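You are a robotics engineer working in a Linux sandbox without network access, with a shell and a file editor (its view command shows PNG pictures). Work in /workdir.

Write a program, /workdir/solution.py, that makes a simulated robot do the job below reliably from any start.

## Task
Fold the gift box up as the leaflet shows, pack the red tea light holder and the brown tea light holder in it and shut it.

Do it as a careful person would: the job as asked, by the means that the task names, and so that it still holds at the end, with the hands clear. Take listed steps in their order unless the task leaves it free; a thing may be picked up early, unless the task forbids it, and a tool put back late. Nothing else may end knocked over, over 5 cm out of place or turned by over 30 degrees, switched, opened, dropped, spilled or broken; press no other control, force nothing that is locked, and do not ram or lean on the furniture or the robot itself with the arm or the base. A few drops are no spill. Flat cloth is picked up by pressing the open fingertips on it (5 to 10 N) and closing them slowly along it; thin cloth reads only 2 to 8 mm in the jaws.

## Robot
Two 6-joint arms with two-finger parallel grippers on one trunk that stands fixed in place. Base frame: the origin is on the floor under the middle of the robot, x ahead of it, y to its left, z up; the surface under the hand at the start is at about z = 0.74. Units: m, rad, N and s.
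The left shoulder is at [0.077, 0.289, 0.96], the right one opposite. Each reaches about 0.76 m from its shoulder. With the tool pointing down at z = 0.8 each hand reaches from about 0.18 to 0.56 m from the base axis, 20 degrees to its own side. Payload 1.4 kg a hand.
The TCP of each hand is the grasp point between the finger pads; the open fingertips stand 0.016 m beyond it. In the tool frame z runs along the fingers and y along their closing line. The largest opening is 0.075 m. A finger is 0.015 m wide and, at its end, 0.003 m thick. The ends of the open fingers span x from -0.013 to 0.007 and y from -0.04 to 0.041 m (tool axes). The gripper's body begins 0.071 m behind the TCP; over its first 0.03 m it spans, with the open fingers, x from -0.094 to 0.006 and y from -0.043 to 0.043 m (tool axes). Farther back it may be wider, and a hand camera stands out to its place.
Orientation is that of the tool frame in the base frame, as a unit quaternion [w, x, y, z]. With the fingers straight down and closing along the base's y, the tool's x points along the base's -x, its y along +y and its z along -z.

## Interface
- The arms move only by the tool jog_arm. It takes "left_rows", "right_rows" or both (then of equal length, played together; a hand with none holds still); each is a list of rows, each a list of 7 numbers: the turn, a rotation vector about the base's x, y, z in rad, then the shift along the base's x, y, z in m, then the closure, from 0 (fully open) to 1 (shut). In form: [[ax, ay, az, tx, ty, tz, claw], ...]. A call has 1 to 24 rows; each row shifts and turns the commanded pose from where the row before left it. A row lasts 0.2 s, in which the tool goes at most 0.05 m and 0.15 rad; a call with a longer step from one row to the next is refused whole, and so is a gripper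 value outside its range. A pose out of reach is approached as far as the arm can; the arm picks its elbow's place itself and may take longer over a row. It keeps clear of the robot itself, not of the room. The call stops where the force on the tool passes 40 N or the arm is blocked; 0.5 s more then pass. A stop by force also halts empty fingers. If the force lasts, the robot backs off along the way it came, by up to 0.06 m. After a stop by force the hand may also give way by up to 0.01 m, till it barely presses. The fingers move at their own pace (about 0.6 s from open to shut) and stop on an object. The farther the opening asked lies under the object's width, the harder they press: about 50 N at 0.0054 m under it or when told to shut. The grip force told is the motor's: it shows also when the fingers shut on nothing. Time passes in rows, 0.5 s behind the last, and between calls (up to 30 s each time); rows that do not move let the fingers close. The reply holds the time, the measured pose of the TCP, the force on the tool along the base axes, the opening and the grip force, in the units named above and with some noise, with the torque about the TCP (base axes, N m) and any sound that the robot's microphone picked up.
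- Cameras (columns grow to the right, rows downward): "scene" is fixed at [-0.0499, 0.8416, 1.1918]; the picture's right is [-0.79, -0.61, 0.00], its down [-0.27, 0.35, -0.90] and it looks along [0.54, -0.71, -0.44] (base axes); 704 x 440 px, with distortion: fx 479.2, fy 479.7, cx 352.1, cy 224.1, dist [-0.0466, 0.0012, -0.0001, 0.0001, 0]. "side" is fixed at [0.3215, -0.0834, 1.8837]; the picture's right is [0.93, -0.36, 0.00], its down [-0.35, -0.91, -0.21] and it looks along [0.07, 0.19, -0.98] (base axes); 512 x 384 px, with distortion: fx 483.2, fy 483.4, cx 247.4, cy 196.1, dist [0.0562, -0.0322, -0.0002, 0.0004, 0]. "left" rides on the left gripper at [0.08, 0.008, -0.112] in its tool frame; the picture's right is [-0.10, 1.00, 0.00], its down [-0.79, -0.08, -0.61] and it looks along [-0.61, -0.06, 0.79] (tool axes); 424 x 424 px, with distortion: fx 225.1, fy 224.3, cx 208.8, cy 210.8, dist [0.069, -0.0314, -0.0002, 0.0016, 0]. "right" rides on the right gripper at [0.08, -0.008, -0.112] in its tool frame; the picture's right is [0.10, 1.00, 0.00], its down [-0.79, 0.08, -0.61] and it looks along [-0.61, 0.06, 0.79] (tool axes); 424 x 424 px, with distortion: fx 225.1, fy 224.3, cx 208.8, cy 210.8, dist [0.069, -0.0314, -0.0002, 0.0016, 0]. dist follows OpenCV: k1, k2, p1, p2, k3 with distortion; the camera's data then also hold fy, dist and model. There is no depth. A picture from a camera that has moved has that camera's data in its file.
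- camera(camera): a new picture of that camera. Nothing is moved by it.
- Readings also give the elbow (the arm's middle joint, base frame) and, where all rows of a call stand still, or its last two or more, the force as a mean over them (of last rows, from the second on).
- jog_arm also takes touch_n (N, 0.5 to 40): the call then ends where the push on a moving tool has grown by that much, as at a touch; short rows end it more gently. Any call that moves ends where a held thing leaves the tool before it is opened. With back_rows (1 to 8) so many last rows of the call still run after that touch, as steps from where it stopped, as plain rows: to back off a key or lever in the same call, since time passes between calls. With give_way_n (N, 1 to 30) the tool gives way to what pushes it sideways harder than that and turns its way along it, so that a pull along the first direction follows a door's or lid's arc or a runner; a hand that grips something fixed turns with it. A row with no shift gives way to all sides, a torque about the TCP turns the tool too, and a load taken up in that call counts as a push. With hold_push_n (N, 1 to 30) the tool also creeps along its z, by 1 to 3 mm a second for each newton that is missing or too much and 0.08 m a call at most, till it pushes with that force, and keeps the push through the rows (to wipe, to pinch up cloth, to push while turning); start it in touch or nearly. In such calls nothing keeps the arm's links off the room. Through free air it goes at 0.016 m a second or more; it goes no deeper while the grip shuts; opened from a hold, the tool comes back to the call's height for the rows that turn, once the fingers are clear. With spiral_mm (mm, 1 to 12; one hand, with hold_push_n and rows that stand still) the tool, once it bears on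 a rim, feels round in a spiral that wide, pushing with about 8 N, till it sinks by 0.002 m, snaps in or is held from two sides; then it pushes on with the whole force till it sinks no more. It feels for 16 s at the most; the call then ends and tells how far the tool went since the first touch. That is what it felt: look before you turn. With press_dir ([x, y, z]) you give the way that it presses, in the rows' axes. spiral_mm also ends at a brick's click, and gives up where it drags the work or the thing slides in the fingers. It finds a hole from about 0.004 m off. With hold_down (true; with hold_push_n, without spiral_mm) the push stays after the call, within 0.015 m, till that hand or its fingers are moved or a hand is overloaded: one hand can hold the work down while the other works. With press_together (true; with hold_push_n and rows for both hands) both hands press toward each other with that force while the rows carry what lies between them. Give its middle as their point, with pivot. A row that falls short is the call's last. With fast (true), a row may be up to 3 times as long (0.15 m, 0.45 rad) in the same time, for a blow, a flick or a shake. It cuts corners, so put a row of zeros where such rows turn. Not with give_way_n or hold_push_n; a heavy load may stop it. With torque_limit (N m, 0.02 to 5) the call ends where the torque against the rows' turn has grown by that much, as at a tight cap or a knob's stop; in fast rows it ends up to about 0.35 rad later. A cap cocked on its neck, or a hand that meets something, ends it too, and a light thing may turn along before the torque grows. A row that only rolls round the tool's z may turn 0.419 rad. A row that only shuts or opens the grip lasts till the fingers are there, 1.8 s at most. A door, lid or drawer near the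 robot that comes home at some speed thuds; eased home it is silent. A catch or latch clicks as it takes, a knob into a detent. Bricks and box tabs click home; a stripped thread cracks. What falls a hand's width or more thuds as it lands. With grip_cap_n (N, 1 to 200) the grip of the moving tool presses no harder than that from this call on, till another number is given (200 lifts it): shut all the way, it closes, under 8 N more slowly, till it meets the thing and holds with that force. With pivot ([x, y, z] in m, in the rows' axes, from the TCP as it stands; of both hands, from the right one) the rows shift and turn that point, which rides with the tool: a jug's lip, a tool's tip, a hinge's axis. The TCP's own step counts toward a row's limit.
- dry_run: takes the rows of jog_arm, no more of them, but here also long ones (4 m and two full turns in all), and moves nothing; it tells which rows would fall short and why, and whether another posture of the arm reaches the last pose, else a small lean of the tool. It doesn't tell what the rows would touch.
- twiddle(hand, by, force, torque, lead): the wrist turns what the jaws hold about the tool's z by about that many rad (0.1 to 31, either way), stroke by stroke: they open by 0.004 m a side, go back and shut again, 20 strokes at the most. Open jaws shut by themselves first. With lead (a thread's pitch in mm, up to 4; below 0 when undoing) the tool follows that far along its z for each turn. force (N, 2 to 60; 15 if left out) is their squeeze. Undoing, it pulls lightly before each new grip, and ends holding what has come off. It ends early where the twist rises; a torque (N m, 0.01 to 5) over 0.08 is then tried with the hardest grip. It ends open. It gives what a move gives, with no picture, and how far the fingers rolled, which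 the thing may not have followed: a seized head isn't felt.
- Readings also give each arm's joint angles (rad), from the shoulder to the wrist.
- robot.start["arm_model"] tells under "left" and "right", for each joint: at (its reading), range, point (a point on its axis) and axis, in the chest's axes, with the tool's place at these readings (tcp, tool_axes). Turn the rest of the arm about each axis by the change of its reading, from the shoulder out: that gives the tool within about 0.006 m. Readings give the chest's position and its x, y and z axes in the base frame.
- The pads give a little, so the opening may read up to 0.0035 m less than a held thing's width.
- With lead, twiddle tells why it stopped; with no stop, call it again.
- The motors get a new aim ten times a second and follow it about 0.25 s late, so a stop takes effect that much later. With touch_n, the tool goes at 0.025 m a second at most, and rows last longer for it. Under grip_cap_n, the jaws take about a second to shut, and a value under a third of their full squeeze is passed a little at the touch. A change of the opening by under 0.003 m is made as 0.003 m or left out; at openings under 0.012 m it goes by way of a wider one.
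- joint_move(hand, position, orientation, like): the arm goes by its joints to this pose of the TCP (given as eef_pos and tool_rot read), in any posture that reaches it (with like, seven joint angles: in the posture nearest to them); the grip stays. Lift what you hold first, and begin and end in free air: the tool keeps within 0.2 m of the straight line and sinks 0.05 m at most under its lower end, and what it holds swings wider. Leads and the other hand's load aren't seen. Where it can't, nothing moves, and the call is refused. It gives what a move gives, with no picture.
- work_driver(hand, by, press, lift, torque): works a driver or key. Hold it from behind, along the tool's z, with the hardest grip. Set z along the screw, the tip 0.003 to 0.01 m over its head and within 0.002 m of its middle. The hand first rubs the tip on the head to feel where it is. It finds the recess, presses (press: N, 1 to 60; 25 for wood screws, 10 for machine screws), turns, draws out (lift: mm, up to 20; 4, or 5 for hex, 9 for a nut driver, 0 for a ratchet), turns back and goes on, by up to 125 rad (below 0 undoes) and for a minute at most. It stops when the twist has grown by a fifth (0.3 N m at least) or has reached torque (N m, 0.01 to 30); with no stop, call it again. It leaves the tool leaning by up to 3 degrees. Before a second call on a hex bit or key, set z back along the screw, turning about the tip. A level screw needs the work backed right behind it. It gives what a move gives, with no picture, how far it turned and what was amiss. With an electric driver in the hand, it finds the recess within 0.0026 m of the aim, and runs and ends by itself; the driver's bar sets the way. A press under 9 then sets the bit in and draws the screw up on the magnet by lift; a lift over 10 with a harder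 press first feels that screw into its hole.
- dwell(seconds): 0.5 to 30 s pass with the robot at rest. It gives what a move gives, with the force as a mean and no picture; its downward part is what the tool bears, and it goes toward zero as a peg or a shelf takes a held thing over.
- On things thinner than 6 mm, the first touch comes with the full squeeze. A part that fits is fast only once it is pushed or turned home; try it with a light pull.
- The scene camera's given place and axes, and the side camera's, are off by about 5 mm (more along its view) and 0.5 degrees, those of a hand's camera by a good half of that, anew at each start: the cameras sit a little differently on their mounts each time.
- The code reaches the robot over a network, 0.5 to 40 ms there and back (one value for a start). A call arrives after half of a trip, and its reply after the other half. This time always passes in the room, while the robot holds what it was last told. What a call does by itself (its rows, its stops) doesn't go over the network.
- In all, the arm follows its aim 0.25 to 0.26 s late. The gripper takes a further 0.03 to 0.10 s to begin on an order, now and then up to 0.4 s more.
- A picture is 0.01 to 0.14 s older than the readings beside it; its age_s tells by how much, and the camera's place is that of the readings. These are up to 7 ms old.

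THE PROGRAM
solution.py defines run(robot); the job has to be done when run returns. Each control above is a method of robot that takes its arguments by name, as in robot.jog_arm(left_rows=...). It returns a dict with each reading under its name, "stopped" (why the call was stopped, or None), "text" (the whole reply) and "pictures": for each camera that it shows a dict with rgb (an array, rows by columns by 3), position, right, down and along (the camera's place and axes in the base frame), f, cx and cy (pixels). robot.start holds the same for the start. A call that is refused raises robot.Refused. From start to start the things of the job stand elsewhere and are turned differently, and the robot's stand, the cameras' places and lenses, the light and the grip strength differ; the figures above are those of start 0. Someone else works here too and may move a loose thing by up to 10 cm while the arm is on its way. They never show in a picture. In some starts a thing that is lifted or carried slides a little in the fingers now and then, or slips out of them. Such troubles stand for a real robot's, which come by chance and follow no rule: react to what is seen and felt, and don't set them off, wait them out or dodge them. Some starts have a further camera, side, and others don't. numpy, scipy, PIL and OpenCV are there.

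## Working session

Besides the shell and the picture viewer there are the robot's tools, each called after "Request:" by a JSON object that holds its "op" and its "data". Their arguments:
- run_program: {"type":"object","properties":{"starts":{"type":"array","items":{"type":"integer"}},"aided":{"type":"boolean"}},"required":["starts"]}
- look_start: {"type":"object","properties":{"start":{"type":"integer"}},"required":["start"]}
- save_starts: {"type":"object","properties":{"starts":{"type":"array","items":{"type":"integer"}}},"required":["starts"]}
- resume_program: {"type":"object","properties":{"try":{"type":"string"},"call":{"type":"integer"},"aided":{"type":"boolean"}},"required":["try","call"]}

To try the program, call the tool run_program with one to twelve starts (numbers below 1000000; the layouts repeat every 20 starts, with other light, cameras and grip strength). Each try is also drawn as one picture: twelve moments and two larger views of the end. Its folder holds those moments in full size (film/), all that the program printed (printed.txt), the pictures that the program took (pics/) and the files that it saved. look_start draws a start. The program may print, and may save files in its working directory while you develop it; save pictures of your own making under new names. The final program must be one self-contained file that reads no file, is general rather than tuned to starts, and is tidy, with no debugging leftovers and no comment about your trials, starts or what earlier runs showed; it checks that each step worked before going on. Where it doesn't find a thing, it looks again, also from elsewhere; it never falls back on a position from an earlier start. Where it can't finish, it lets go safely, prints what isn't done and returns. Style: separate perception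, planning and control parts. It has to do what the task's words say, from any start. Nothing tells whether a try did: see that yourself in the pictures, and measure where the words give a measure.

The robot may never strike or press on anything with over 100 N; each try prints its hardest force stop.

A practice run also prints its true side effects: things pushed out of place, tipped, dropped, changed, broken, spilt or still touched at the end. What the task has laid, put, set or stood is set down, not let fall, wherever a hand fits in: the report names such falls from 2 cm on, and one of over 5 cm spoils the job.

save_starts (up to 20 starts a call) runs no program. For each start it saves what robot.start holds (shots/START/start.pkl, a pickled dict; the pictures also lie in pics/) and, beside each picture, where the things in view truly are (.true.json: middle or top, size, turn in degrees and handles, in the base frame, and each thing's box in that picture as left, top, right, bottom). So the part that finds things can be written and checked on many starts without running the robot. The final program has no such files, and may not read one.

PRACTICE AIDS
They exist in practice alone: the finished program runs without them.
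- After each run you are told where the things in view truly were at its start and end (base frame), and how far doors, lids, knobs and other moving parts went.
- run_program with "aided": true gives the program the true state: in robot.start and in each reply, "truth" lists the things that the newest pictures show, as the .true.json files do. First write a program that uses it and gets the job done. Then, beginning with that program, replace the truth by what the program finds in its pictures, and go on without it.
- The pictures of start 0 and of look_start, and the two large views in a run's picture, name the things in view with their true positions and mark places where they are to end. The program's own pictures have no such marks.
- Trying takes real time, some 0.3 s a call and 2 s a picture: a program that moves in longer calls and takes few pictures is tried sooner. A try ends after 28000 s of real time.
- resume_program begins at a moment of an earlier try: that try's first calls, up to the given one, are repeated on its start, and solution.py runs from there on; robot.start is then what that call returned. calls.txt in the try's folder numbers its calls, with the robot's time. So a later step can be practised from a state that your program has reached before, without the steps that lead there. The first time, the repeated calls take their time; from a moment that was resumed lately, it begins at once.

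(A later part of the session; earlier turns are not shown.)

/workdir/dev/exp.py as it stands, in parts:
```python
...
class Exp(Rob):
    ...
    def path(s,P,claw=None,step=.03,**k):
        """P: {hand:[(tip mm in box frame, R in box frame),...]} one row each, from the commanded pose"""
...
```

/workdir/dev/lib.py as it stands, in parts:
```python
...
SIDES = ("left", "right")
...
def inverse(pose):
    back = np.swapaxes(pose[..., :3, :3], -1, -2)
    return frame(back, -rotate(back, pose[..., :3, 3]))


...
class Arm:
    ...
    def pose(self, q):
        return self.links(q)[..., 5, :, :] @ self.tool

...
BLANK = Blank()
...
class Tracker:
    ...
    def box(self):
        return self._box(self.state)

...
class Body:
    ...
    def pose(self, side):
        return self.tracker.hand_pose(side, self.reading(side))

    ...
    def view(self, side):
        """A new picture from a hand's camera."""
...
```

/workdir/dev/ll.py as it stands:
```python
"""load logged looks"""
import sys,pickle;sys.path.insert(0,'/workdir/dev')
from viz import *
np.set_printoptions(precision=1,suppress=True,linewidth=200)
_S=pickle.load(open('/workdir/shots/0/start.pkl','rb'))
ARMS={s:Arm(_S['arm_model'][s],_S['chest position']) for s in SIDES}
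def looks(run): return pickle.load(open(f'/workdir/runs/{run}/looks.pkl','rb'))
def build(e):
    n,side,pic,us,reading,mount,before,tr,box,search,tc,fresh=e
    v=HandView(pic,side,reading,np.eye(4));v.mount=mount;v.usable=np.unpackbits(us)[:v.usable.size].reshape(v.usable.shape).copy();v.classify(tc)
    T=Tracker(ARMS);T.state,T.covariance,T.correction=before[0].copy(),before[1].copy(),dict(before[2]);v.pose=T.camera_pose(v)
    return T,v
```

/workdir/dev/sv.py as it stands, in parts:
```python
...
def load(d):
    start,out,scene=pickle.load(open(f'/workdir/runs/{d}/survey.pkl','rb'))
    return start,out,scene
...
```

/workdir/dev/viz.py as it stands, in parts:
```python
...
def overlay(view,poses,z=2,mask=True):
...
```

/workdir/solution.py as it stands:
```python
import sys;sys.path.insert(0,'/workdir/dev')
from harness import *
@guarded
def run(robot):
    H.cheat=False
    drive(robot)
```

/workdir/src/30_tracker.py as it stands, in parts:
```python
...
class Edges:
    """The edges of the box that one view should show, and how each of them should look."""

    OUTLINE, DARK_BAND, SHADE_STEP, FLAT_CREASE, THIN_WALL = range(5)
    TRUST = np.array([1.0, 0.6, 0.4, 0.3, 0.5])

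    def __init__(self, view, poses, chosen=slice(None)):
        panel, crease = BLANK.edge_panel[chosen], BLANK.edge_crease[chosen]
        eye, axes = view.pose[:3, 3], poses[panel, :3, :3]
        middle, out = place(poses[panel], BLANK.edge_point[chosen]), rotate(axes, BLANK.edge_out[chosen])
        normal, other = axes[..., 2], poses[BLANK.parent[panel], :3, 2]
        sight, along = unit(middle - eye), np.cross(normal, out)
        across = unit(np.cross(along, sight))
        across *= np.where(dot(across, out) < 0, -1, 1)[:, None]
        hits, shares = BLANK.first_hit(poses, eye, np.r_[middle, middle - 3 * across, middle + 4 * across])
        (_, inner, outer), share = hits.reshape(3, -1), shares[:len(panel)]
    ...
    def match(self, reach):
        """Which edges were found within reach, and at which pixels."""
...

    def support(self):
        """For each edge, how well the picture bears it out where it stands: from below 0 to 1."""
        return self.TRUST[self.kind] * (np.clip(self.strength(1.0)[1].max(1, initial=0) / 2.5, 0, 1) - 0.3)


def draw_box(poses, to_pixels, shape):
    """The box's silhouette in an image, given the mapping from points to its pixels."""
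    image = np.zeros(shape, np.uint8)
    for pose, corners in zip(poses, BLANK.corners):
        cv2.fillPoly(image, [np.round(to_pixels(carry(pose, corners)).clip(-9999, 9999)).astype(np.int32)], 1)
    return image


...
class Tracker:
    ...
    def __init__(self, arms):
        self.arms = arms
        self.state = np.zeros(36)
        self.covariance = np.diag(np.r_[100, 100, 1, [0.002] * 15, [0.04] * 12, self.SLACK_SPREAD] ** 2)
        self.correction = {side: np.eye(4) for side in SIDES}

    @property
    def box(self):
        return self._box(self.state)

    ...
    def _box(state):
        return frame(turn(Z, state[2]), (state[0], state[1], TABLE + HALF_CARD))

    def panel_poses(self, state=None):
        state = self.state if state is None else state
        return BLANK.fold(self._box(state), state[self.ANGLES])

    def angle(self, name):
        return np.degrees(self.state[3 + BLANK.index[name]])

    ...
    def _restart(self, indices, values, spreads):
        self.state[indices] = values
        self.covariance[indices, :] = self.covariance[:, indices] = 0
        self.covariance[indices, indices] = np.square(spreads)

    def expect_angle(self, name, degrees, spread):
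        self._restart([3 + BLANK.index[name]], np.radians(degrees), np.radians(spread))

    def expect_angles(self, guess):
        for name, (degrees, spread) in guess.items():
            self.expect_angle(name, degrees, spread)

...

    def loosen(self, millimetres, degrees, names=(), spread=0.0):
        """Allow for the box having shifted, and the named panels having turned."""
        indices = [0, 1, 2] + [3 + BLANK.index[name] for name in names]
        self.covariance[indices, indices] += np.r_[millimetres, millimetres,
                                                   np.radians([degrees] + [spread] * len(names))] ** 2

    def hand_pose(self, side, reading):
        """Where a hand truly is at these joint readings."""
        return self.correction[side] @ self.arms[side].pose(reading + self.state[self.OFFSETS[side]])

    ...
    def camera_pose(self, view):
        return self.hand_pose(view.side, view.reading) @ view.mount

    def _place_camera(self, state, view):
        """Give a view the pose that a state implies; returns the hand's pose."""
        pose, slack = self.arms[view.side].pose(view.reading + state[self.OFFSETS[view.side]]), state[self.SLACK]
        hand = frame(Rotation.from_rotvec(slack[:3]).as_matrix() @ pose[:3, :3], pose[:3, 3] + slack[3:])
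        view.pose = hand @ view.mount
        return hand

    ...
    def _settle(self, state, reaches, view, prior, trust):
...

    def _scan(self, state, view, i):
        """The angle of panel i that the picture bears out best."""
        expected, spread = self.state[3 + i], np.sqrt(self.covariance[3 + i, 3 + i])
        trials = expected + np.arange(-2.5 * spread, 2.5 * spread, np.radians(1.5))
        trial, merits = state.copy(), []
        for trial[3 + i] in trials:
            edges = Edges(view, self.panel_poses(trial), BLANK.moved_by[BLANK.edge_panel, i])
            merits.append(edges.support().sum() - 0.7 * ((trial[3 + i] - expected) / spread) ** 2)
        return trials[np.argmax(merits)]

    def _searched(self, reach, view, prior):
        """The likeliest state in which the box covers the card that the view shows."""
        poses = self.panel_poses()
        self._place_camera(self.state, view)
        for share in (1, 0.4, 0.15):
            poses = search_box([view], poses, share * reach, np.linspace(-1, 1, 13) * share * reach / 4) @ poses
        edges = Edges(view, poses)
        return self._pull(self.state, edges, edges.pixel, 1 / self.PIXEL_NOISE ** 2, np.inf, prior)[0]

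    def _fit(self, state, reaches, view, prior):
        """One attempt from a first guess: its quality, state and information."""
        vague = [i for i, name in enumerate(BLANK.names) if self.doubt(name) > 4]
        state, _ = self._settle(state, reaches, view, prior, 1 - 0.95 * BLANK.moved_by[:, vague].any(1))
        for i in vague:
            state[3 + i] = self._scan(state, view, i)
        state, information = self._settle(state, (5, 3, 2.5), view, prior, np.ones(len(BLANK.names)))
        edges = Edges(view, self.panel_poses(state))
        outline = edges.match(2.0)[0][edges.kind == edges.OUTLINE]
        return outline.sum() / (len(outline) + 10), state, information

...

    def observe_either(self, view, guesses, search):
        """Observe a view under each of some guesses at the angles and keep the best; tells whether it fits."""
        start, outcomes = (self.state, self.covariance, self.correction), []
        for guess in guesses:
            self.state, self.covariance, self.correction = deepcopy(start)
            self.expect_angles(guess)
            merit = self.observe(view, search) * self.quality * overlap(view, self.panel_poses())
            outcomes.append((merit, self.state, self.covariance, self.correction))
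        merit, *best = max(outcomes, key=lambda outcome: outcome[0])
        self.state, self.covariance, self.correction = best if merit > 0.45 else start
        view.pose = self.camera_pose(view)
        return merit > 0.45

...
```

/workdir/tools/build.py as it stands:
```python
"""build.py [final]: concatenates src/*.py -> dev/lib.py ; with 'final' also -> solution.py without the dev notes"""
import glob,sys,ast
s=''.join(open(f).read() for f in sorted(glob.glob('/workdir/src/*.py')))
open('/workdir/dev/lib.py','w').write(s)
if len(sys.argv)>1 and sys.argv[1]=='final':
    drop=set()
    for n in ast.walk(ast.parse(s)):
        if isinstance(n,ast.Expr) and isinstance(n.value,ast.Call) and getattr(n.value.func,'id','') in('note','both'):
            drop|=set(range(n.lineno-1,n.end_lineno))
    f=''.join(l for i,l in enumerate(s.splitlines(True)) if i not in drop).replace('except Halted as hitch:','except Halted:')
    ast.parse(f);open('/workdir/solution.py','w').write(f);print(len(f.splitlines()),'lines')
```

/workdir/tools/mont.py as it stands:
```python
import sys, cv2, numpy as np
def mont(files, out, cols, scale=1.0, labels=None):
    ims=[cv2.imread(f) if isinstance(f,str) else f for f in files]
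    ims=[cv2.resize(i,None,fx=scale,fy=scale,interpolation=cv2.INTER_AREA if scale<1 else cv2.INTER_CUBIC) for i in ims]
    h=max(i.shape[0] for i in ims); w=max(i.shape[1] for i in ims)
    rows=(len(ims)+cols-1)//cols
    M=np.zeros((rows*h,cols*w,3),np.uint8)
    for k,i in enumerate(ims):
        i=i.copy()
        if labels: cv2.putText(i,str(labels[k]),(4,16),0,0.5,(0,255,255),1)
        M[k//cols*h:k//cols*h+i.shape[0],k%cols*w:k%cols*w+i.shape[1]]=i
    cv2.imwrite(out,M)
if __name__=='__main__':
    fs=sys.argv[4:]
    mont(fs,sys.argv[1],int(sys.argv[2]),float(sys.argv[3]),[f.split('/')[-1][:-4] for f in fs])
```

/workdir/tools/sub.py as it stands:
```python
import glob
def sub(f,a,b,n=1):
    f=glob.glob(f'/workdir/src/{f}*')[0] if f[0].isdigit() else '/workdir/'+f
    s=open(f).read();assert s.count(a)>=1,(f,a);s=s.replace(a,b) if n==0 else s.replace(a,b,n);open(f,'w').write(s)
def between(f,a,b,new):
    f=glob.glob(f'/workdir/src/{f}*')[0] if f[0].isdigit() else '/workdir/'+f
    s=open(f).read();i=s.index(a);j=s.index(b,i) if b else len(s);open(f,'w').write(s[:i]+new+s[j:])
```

```bash
cd /workdir; ls runs/067_start26 | head -5; python3 tools/mont.py view/a.png 3 0.62 runs/067_start26/look091.jpg runs/067_start26/look106.jpg runs/067_start26/look204.jpg; python3 -c "
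import cv2;print(cv2.imread('/workdir/runs/067_start26/look091.jpg').shape)"; sed -n 1,40p dev/viz.py
```

```text
calls.txt
ck108.pkl
ck20.pkl
ck206.pkl
ck287.pkl
(848, 848, 3)
from lib import *
import lib
TN={'left side':'near side','right side':'far side','left front ear':'near front ear','right front ear':'far front ear','left back ear':'near back ear','right back ear':'far back ear','front wall':'front wall','wall top':'wall top','inner wall':'inner wall','back wall':'back wall','lid':'lid','left lid wing':'near wing','right lid wing':'far wing','lid flap':'flap'}
SH=dict(zip(TN.values(),'L R LF RF LB RB F T I B D LW RW P'.split()))
def tangles(tr): return {TN[t['name'][9:]]:t['now'] for t in tr or [] if t['name'][9:] in TN}
def overlay(view,poses,z=2,mask=True):
    im=view.rgb.copy()
    if mask: im[view.usable==0]=im[view.usable==0]*.6+(0,0,60)
    im=cv2.resize(im.astype(np.uint8)[...,::-1],None,fx=z,fy=z,interpolation=cv2.INTER_CUBIC).copy()
    e=Edges(view,poses);f,_=e.match(2.)
    for p,k,o in zip(e.pixel,e.kind,f):
        c=[(0,255,0),(255,255,0),(255,0,255),(255,128,0),(0,255,255)][k] if o else (0,0,255)
        cv2.circle(im,tuple(int(x) for x in (p+.5)*z),1,c,-1)
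    return im
def tile(ims,cols,path='/workdir/view/a.png'):
    h=max(i.shape[0] for i in ims);w=max(i.shape[1] for i in ims);ims=[cv2.copyMakeBorder(i,0,h-i.shape[0],0,w-i.shape[1],0) for i in ims]
    ims+=[ims[0]*0]*(-len(ims)%cols);cv2.imwrite(path,np.vstack([np.hstack(ims[i:i+cols]) for i in range(0,len(ims),cols)]))
```

View /workdir/view/a.png

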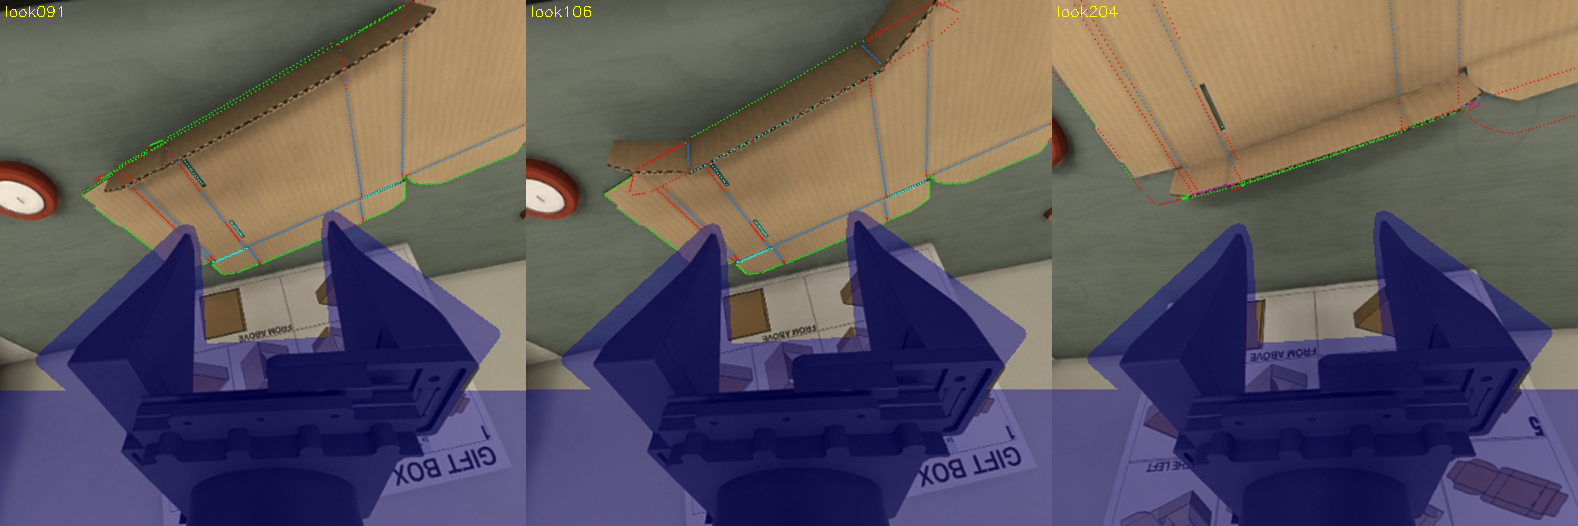

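```bash
cd /workdir; W=150 tools/k 067_start24 461 566 | sed -E 's/ [LR][BF]?[0-9]+~[0-9]\([0-9]+\)//g' | tail -28; echo; W=150 tools/k 067_start30 403 560 | sed -E 's/ [LR][BF]?[0-9]+~[0-9]\([0-9]+\)//g' | grep -v "^[0-9]* \(grip\|top\)" | tail -18;  W=170 tools/k 067_start27 263 365 | grep "plan\|slide\|UNF"
```

```text
538 HALT row 1 (row 1: the arm would meet the robot's body; short by 0.019 m and 0.0 rad) | r [-2. -147.2 4.7] f22 w74 | T11 I2 [(538, 'right hand out
539 HALT row 1 (row 1: the arm would meet the robot's body; short by 0.019 m and 0.0 rad) | r [-1.9 -147.1 4.7] f22 w74 | T11 I2 [(539, 'right hand ou
540 HALT row 1 (row 1: the arm would meet the robot's body; short by 0.019 m and 0.0 rad) | r [-1.9 -147.1 4.7] f22 w74 | T11 I2 [(540, 'right hand ou
541 HALT row 1 (row 1: the arm would meet the robot's body; short by 0.02 m and 0.0 rad) | r [-1.9 -147.1 4.7] f22 w74 | T11 I2 [(541, 'right hand out
542 HALT row 1 (row 1: the arm would meet the robot's body; short by 0.019 m and 0.0 rad) | r [-1.9 -147.1 4.7] f22 w74 | T11 I2 [(542, 'right hand ou
543 HALT row 1 (row 1: the arm would meet the robot's body; short by 0.019 m and 0.0 rad) | r [-1.9 -147.1 4.7] f22 w74 | T11 I2 [(543, 'right hand ou
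544 HALT row 1 (row 1: the arm would meet the robot's body; short by 0.018 m and 0.0 rad) | r [-1.9 -147.1 4.7] f23 w74 | T11 I2 [(544, 'right hand ou
545 HALT row 1 (row 1: the arm would meet the robot's body; short by 0.019 m and 0.0 rad) | r [-1.9 -147.1 4.7] f23 w74 | T11 I2 [(545, 'right hand ou
546 HALT row 1 (row 1: the arm would meet the robot's body; short by 0.019 m and 0.0 rad) | r [-2. -147.1 4.7] f22 w74 | T11 I2 [(546, 'right hand out
547 HALT row 1 (row 1: the arm would meet the robot's body; short by 0.02 m and 0.0 rad) | r [-2. -147.1 4.7] f23 w74 | T11 I2 [(547, 'right hand out 
548 HALT row 1 (row 1: the arm would meet the robot's body; short by 0.019 m and 0.0 rad) | r [-2. -147. 4.7] f23 w74 | T11 I2 [(548, 'right hand out 
549 HALT row 1 (row 1: the arm would meet the robot's body; short by 0.019 m and 0.0 rad) | r [-1.9 -147. 4.7] f21 w74 | T11 I2 [(549, 'right hand out
550 HALT row 1 (row 1: the arm would meet the robot's body; short by 0.02 m and 0.0 rad) | r [-1.9 -147. 4.7] f22 w74 | T11 I2 [(550, 'right hand out 
551 HALT row 1 (row 1: the arm would meet the robot's body; short by 0.02 m and 0.0 rad) | r [-1.9 -147. 4.7] f23 w74 | T11 I2 [(551, 'right hand out 
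552 HALT row 1 (row 1: the arm would meet the robot's body; short by 0.019 m and 0.0 rad) | r [-1.9 -147. 4.7] f22 w74 | T11 I2 [(552, 'right hand out
553 HALT row 1 (row 1: the arm would meet the robot's body; short by 0.02 m and 0.0 rad) | r [-1.9 -147. 4.7] f21 w74 | T11 I2 [(553, 'right hand out 
554 HALT row 1 (row 1: the arm would meet the robot's body; short by 0.019 m and 0.0 rad) | r [-1.9 -147. 4.7] f22 w74 | T11 I2 [(554, 'right hand out
555 HALT row 1 (row 1: the arm would meet the robot's body; short by 0.019 m and 0.0 rad) | r [-1.9 -147. 4.7] f22 w74 | T11 I2 [(555, 'right hand out
556 HALT row 1 (row 1: the arm would meet the robot's body; short by 0.019 m and 0.0 rad) | r [-1.9 -147. 4.7] f23 w74 | T11 I2 [(556, 'right hand out
557 HALT row 1 (row 1: the arm would meet the robot's body; short by 0.019 m and 0.0 rad) | r [-2.1 -146.8 4.7] f22 w74 | T11 I2 [(557, 'right hand ou
559 look l q0.92/0.98 j[0 -1 -1] F-2~5(-0) T24~11(11) I-3~7(2) B0~4(-0) D0~5(-0) P0~7(0)~1(89)~7(82)~8(83) LW-0~7(0)~1(86)~6(83)~5(83) RW1~5(0) err [-
561 HALT row 1 (row 1: the arm would meet the robot's body; short by 0.021 m and 0.0 rad) | r [-2.9 -148.3 4.7] f22 w74 | T11 I2 [(561, 'right hand ou
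562 HALT row 1 (row 1: the arm would meet the robot's body; short by 0.019 m and 0.0 rad) | r [-2.9 -148.3 4.7] f23 w74 | T11 I2 [(562, 'right hand ou
563 HALT row 1 (row 1: the arm would meet the robot's body; short by 0.019 m and 0.0 rad) | r [-2.9 -148.3 4.7] f23 w74 | T11 I2 [(563, 'right hand ou
563 HITCH no free way | r [-2.9 -148.3 4.7] f23 w74 | T11 I2
566 HALT row 5 (row 5: the arm would meet the robot's body; short by 0.006 m and 0.0 rad) | r [-2.9 -148.1 4.8] f22 w74 | T11 I2 [(566, 'right hand ou
UNFINISHED 28 attempts have failed
wall 777 clock 1611.2 n 940

542 HALT row 1 (row 1: the arm would meet the robot's body; short by 0.019 m and 0.0 rad) | r [-0.7 -122.6 2.7] f23 w74 | L79 T9 I64 [(542, 'right han
543 HALT row 1 (row 1: the arm would meet the robot's body; short by 0.02 m and 0.0 rad) | r [-0.6 -122.5 2.6] f24 w74 | L79 T9 I64 [(543, 'right hand
544 HALT row 1 (row 1: the arm would meet the robot's body; short by 0.019 m and 0.0 rad) | r [-0.6 -122.5 2.6] f23 w74 | L79 T9 I64 [(544, 'right han
545 HALT row 1 (row 1: the arm would meet the robot's body; short by 0.019 m and 0.0 rad) | r [-0.6 -122.5 2.6] f23 w74 | L79 T9 I64 [(545, 'right han
546 HALT row 1 (row 1: the arm would meet the robot's body; short by 0.018 m and 0.0 rad) | r [-0.6 -122.5 2.6] f23 w74 | L79 T9 I64 [(546, 'right han
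547 HALT row 1 (row 1: the arm would meet the robot's body; short by 0.018 m and 0.0 rad) | r [-0.6 -122.5 2.6] f22 w74 | L79 T9 I64 [(547, 'right han
548 HALT row 1 (row 1: the arm would meet the robot's body; short by 0.019 m and 0.0 rad) | r [-0.6 -122.5 2.6] f22 w74 | L79 T9 I64 [(548, 'right han
549 HALT row 1 (row 1: the arm would meet the robot's body; short by 0.018 m and 0.0 rad) | r [-0.6 -122.5 2.6] f23 w74 | L79 T9 I64 [(549, 'right han
550 HALT row 1 (row 1: the arm would meet the robot's body; short by 0.019 m and 0.0 rad) | r [-0.6 -122.5 2.6] f22 w74 | L79 T9 I64 [(550, 'right han
551 HALT row 1 (row 1: the arm would meet the robot's body; short by 0.019 m and 0.0 rad) | r [-0.6 -122.5 2.6] f23 w74 | L79 T9 I64 [(551, 'right han
552 HALT row 1 (row 1: the arm would meet the robot's body; short by 0.018 m and 0.0 rad) | r [-0.6 -122.4 2.6] f23 w74 | L79 T9 I64 [(552, 'right han
554 look l q0.72/0.96 j[4 3 -1] F3~3(0) T79~6(9) I-3~6(64) B0~2(-0) D-0~3(0) P1~4(0)~2(79)~4(80)~3(83) LW0~6(0)~2(87)~4(83)~3(83) RW0~2(0) err [-5 -2 
556 HALT row 1 (row 1: the arm would meet the robot's body; short by 0.019 m and 0.0 rad) | r [3.1 -120.3 2.6] f24 w74 | L79 T9 I64 [(556, 'right hand
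557 HALT row 1 (row 1: the arm would meet the robot's body; short by 0.017 m and 0.0 rad) | r [3.1 -120.3 2.6] f22 w74 | L79 T9 I64 [(557, 'right hand
558 HALT row 1 (row 1: the arm would meet the robot's body; short by 0.018 m and 0.0 rad) | r [3.1 -120.3 2.6] f23 w74 | L79 T9 I64 [(558, 'right hand
558 HITCH no free way | r [3.1 -120.3 2.6] f23 w74 | L79 T9 I64
UNFINISHED 28 attempts have failed
wall 897 clock 1754.3 n 1137
263 slide left Pinch(name='far side', 1, p0, a0) [240. 131.] 30.0 0.1 | l [-79.8 34.2 146.6] f3 w75 | RB-8 LF-7 RF-8 LB-10 [(256, 'head pan, tilt', [0.298, 1.058]), (257,
273 plan right 0.1 Twist(name='near front ear', -1, p24, limit=105) [47.1 179.9 2.4] | l [38.8 -63.2 127.3] f7 w75 | RB-8 LF-7 RF-8 LB-10 [(264, 'head pan, tilt', [0.298,
291 slide left Pinch(name='far side', 1, p0, a0) [276. 164.] 15.0 0.8 | r [-54.1 -99.7 147.5] f4 w75 | RB-8 LF52 RF-8 LB-10 [(285, 'head pan, tilt', [0.298, 1.058]), (286
301 plan right 0.8 Twist(name='near front ear', -1, p12, limit=140.71884152352033) [54. 180. 1.5] | l [47.4 -48.6 130.3] f4 w75 | RB-8 LF52 RF-8 LB-10 [(292, 'head pan, t
325 slide left Pinch(name='far side', 1, p0, a0) [258. 131.] 15.0 0.8 | r [3.5 -94.9 142. ] f11 w75 | RB-8 RF-8 LB-10 [(316, 'head pan, tilt', [0.298, 1.058]), (317, 'hea
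338 plan right 0.8 Twist(name='far front ear', 1, p-12, limit=140.71884152352033) [54. 180. 1.5] | l [39.2 -52.3 129.1] f2 w75 | RB-8 RF-8 LB-10 [(326, 'head pan, tilt', 
UNFINISHED the arms have no room
```

```bash
cd /workdir; f() { W=150 tools/k $1 $2 $3 | sed -E 's/(~[0-9]+\([0-9]+\))+ err/ err/; s/ \[\([0-9]+, .*//' ; }; f 067_start24 462 500 | head -14; echo; f 067_start30 404 510 | grep -v "^[0-9]* \(grip\|top\)" | head -22; sed -n 297,345p src/50_planning.py
```

```text
463 look l q0.89/0.99 j[1 2 0] err [-6 -4 0]
470 look l q0.93/0.98 j[-7 -1 0] err [-9 -6 -1]
470 plan right 0.5 Stroke(-1, p-32, a8, r38, press=20) None | l [30.8 -2.2 122.6] f2 w74 |
474 look r q0.91/0.98 j[-1 1 -3] err [-9 -6 -1]
481 grip 16.6 63.5 | r [-0.2 -111.6 1.6] F[2 3 -21] f19 w64 |
482 top 45.6 58.2 | r [4.2 -111.5 3.4] F[3 4 -20] f24 w58 | T5
487 look r q0.78/0.95 j[4 0 0] T4 err [-9 -2 0]
489 look r q0.91/0.98 j[-1 4 -2] T4 err [-8 -4 -1]
495 grip 16.7 62.0 | r [1.3 -110.8 -0.4] F[3 3 -21] f21 w62 | T6
496 top 49.7 57.3 | r [4.5 -111.8 1.3] F[3 4 -21] f22 w57 | T31 I15
UNFINISHED 28 attempts have failed
wall 777 clock 1611.2 n 940

405 look l q0.88/0.99 j[0 2 -3] err [-5 0 0]
412 look l q0.88/0.99 j[-1 0 1] err [-9 -3 1]
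412 plan right 0.6 Stroke(-1, p-32, a8, r38, press=20) None | l [42.1 -60.6 131.3] f4 w74 |
416 look r q0.91/0.98 j[0 -1 1] err [-8 -2 0]
428 look r q0.81/0.95 j[0 0 0] T7~3(4) I-0 err [-5 0 1]
430 look r q0.91/0.98 j[1 4 -1] T9~2(4) I-0 err [-4 -1 0]
442 look r q0.94/0.97 j[3 0 3] T11~3(5) I-1 err [-2 0 0]
444 look r q0.92/0.98 j[1 -1 -1] T11~3(5) I-1 err [-3 0 0]
456 look r q0.81/0.97 j[1 1 2] T18~3(6) I-1 err [-1 1 0]
458 look r q0.91/0.98 j[1 -1 -2] T18~3(6) I-1 err [-2 1 0]
470 look r q0.80/0.97 j[4 3 1] T26~3(7) I-1 err [-2 0 0]
472 look r q0.92/0.97 j[1 -1 -1] T26~3(7) I-1 err [-3 1 0]
484 look r q0.94/0.97 j[4 2 1] T35~3(9) I-1 err [-2 1 0]
486 look r q0.90/0.97 j[0 -2 -1] T35~3(9) I-1 err [-3 2 0]
499 look r q0.91/0.96 j[3 3 0] T42~3(9) I-1 err [-2 1 0]
501 look r q0.89/0.97 j[0 -2 0] T41~3(9) I-1 err [-2 1 0]
UNFINISHED 28 attempts have failed
wall 897 clock 1754.3 n 1137


def pin_options(planner, spots, force, leans=(0, 20, 38)):
    """Ways for shut fingers to pin the blank down at one of some spots, each given with its cost."""
    options = []
    for (x, y, cost), (rotation, lean) in product(spots, leaning(leans, 4, 6)):
        aim = tip_aim(planner.tracker.box, (x, y, HALF_CARD), rotation, 0.0, force=(0, 0, -force))
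        options.append(Option(None, [aim.raised(60), aim], cost + lean / 200))
    return planner.rate_card_room(options, spare=0.7)


@dataclass
class Twist:
    """The jaws take an upright ear by its top edge and turn it round its crease, up to `limit`."""

    name: str
    flip: int
    pitch: float
    limit: float

    DEPTH = 14.0
    HALF_HEIGHT = 21.5

    def aim(self, poses, angle, opening):
        site = BLANK.crease_frame(poses, self.name)
        up, along = Y * np.sign(site[2, 1]), self.flip * rotate(spin(-Y, angle), X)
        rotation = np.c_[along, np.cross(-up, along), -up] @ spin(Y, self.pitch)
        tip = along * self.flip * (34 + 6 * self.flip) + up * (self.HALF_HEIGHT - self.DEPTH)
        return Aim(frame(rotation, tip - rotate(rotation, Z * TIP_Z)), opening, point=Z * TIP_Z).moved(site)


def twist_options(planner, name, goal):
    poses, start, options = planner.tracker.panel_poses(), planner.tracker.angle(name), []
    limits = [goal] + [limit for limit in (105, 75) if start + 60 < limit < goal]
    for flip, pitch, limit in product((1, -1), (0, -12, 12, -24, 24), limits):
        twist = Twist(name, flip, pitch, limit)
        first = twist.aim(poses, start, 30)
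        aims = [first.raised(45), first] + [twist.aim(poses, a, 0) for a in np.linspace(start, limit, 4)[1:]]
        options.append(Option(twist, aims, abs(pitch) / 100 + 0.2 * (limit < goal) + 0.1 * (limit < 100 < goal)))
    return planner.rate_card_room(options, [name, BLANK.panels[name].parent])


@dataclass
class RollOver:
    """The outer finger stands the front wall up, the inner one folds the inner wall down, and both squeeze.

    Points are in the frame of the front wall's crease.
    """
```

```bash
cd /workdir; cp -r src src_067; cat > /tmp/e.py <<'E'
from sub import *
sub('30','''    TRUST = np.array([1.0, 0.6, 0.4, 0.3, 0.5])
''','''    TRUST = np.array([1.0, 0.6, 0.4, 0.3, 0.5])
    IF_FOUND = np.array([2.0, 2.0, 1.2, 1.0, 1.5])
    IF_MISSING = np.array([-2.0, -1.0, -0.6, -0.4, -0.6])
''')
between('30','    def support(self):','def draw_box','''    def support(self):
        """How strongly the picture bears these edges out where they stand; each spot of it counts once."""
        found, pixels = self.match(1.5)
        odds = np.where(found, self.IF_FOUND[self.kind], self.IF_MISSING[self.kind])
        cells = np.where(found[:, None], pixels, self.pixel) // 4 @ (1, 1000)
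        order = np.argsort(-odds)
        return odds[order][np.unique(cells[order], return_index=True)[1]].sum()


''')
between('30','    def expect_angle(self','    def expect_angles(','''    def expect_angle(self, name, degrees, spread):
        self._restart([3 + BLANK.index[name]], np.radians(degrees), np.radians(spread))
        self.unsure.pop(name, None)
        self._disturb([name], spread)

''')
between('30','    def loosen(self','    def hand_pose(','''    def _widen(self, millimetres, degrees, names=(), spread=0.0):
        indices = [0, 1, 2] + [3 + BLANK.index[name] for name in names]
        self.covariance[indices, indices] += np.r_[millimetres, millimetres,
                                                   np.radians([degrees] + [spread] * len(names))] ** 2

    def _disturb(self, names, spread):
        self.recent = []
        self.unsure.update({name: (self.angle(name), spread) for name in names if spread >= 4})

    def loosen(self, millimetres, degrees, names=(), spread=0.0):
        """Allow for the box having shifted, and the named panels having turned."""
        self._widen(millimetres, degrees, names, spread)
        self._disturb(names, spread)

''')
sub('30','''        self.correction = {side: np.eye(4) for side in SIDES}
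''','''        self.correction = {side: np.eye(4) for side in SIDES}
        self.unsure = {}
        self.recent = []
        self.quality = 0.0
''')
between('30','    def _scan(self','    def _searched(','''    def _scan(self, state, views, name):
        """The angle of a panel that some views bear out best, and its lead over any quite different one."""
        i, (expected, spread) = BLANK.index[name], self.unsure[name]
        beyond = [BLANK.index[n] for n in self.unsure if n != name and BLANK.moved_by[BLANK.index[n], i]]
        chosen = (BLANK.moved_by[:, i] & ~BLANK.moved_by[:, beyond].any(1))[BLANK.edge_panel]
        lever = max(((BLANK.edge_point[chosen] - BLANK.origin[i]) @ BLANK.outward[i]).max(), 45)
        reach, step = min(3 * spread, 50), max(80 / lever, 0.6)
        trials = np.arange(max(expected - reach, -60 if name.endswith("ear") else -3), expected + reach, step)
        trial, merits = state.copy(), -((trials - expected) / spread) ** 2 * 2
        for k, trial[3 + i] in enumerate(np.radians(trials)):
            poses = inverse(self._box(trial)) @ self.panel_poses(trial)
            merits[k] += sum(Edges(view, box @ poses, chosen).support() for view, box in views)
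        merits = np.convolve(np.pad(merits, 1, "edge"), (0.25, 0.5, 0.25), "valid")
        best = trials[merits.argmax()]
        return best, merits.max() - merits[abs(trials - best) > 7].max(initial=-np.inf)

''')
between('30','    def _fit(self','    def observe_either(','''    def _sure_panels(self):
        return ~BLANK.moved_by[:, [BLANK.index[name] for name in self.unsure]].any(1)

    def _share_found(self, state, view, panels):
        """How much of these panels' outline the view shows where a state puts it."""
        edges = Edges(view, self.panel_poses(state), panels[BLANK.edge_panel])
        found = edges.match(2.0)[0][edges.kind == edges.OUTLINE]
        return found.sum() / (len(found) + 5)

    def _fit_box(self, view, search):
        """Fit the panels whose angles are known: near where they are expected, or else after a search."""
        sure, fits, tight = self._sure_panels(), [], self.covariance.copy()
        for reaches, around in (((10, 6), 0), ((28, 20, 12, 7), 0), ((10, 6), 60), ((20, 12, 7), 60)):
            self.covariance = tight.copy()
            self._widen(around / 2, around / 8)
            prior = np.linalg.inv(self.covariance)
            first = self._searched(max(around, search), view, prior) if around or search else self.state
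            state = self._settle(first, (*reaches, 4), view, prior, 0.03 + 0.97 * sure)[0]
            support = Edges(view, self.panel_poses(state), sure[BLANK.edge_panel]).support()
            fits.append((support - around / 3, state, self.covariance))
            if self._share_found(state, view, sure) > 0.8:
                break
        _, state, self.covariance = max(fits, key=lambda fit: fit[0])
        self._place_camera(state, view)
        return state

    def _suspect(self, state, view):
        """Mark the panels as unsure whose plain edges are missing from the view."""
        edges = Edges(view, self.panel_poses(state), self._sure_panels()[BLANK.edge_panel])
        plain = (edges.kind <= edges.DARK_BAND) & (edges.trust > 0.5)
        missing = ~edges.match(3.0)[0]
        for i, name in enumerate(BLANK.names):
            own = missing[plain & (edges.panel == i)]
            raised = self.panel_poses(state)[i, 2, 2] < 0.995
            if raised and len(own) >= 10 and own.mean() > 0.7:
                self.unsure.setdefault("wall top" if name == "inner wall" else name, (self.angle(name), 15))

    def observe(self, view, search=0.0):
        """Fit the estimate to a hand camera's view, if need be searching so far round for the box.

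        Tells whether most of the outline is found where the fit puts it; a poor fit is not taken over.
        """
        self._restart(np.arange(30, 36), 0, self.SLACK_SPREAD)
        self._widen(0.5, 0.15, [name for name in BLANK.names if abs(self.angle(name)) > 5], 0.5)
        before, side = deepcopy((self.state, self.covariance, self.unsure)), view.side
        state = self._fit_box(view, search)
        self._suspect(state, view)
        views, settled = self.recent[-2:] + [(view, self._box(state))], []
        for name in sorted(self.unsure, key=BLANK.index.get):
            degrees, lead = self._scan(state, views, name)
            state[3 + BLANK.index[name]] = np.radians(degrees)
            self._restart([3 + BLANK.index[name]], np.radians(degrees), np.radians(2.0 if lead > 12 else 5.0))
            settled += [name] * (len(views) > 1 and lead > 25)
        everything = np.ones(len(BLANK.names), bool)
        state, information = self._settle(state, (4, 3, 2.5), view, np.linalg.inv(self.covariance), everything)
        self.quality = self._share_found(state, view, everything)
        if self.quality > self.GOOD_FIT:
            self.state, self.covariance = state, np.linalg.inv(information)
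            self.correction[side] = self._place_camera(state, view) @ inverse(
                self.arms[side].pose(view.reading + state[self.OFFSETS[side]]))
            self.recent.append((view, self.box))
            self.unsure = {name: prior for name, prior in self.unsure.items() if name not in settled}
        else:
            self.state, self.covariance, self.unsure = before
        view.pose = self.camera_pose(view)
        return self.quality > self.GOOD_FIT

''')
E
PYTHONPATH=tools python3 /tmp/e.py; python3 tools/build.py
cat > dev/ref.py <<'E'
"""ref.py RUN..: reference fits (truth as prior) for logged looks -> runs/RUN/ref.pkl"""
import sys;sys.path.insert(0,'/workdir/dev')
from ll import *
def one(a):
    run,k=a;e=L[run][k];T,v=build(e);tr,box,fresh=e[7],e[8],e[11]
    for m in BLANK.names[1:]:
        if m in tr: T.expect_angle(m,tr[m],.4 if m in fresh else 2)
    if box is None or box[2]>2: return None
    T._restart([0,1,2],(box[0],box[1],np.radians(box[3])),(8,8,.03))
    d=np.diag(T.covariance)[18:30];T._restart(np.arange(18,30),T.state[18:30],np.maximum(np.sqrt(d),.004))
    T._suspect=lambda *a:None
    ok=T.observe(v,0)
    return ok,T.quality,T.state.copy(),T.correction
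runs=sys.argv[1:];L={r:looks(r) for r in runs}
if __name__=='__main__':
    from multiprocessing import Pool
    for r in runs:
        R=Pool(2).map(one,[(r,k) for k in range(len(L[r]))],4);pickle.dump(R,open(f'/workdir/runs/{r}/ref.pkl','wb'))
        q=np.array([x[1] for x in R if x]);print(r,len(R),np.percentile(q,(0,2,10,50)).round(2).tolist() if 0 else [round(float(x),2) for x in np.percentile(q,(0,2,10,50))],[k for k,x in enumerate(R) if x and x[1]<.6])
E
export OMP_NUM_THREADS=1 OPENBLAS_NUM_THREADS=1; time python3 dev/ref.py 067_start24 067_start26 067_start27 067_start29 067_start30 067_start32 065_start21 062_start31
```

```text
067_start24 111 [0.54, 0.58, 0.76, 0.93] [31, 35, 37, 43]
067_start26 50 [0.76, 0.78, 0.82, 0.94] []
067_start27 63 [0.57, 0.58, 0.66, 0.91] [31, 35]
067_start29 160 [0.56, 0.66, 0.78, 0.91] [61, 115]
067_start30 108 [0.54, 0.54, 0.7, 0.88] [31, 33, 38, 40, 41, 46]
067_start32 57 [0.68, 0.76, 0.86, 0.94] []
065_start21 137 [0.55, 0.63, 0.75, 0.91] [40, 125, 135]
062_start31 57 [0.53, 0.58, 0.74, 0.89] [32, 41]
real	1m21.211s
user	2m33.173s
sys	0m3.455s
```

```bash
cd /workdir; cat > dev/t3.py <<'E'
import sys;sys.path.insert(0,'/workdir/dev')
from ll import *
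ims=[]
for a in sys.argv[1:]:
    r,k=a.split(':');e=looks(r)[int(k)];T,v=build(e);_,q,T.state,T.correction=pickle.load(open(f'runs/{r}/ref.pkl','rb'))[int(k)];v.pose=T.camera_pose(v);ims.append(overlay(v,T.panel_poses())[:520,:])
while len(ims)%2: ims.append(ims[0]*0)
cv2.imwrite('view/a.png',cv2.resize(np.vstack([np.hstack(ims[i:i+2]) for i in range(0,len(ims),2)]),None,fx=.85,fy=.85,interpolation=cv2.INTER_AREA))
E
python3 dev/t3.py 067_start24:31 067_start30:40 067_start29:61 065_start21:135
```

```text
(no output)
```

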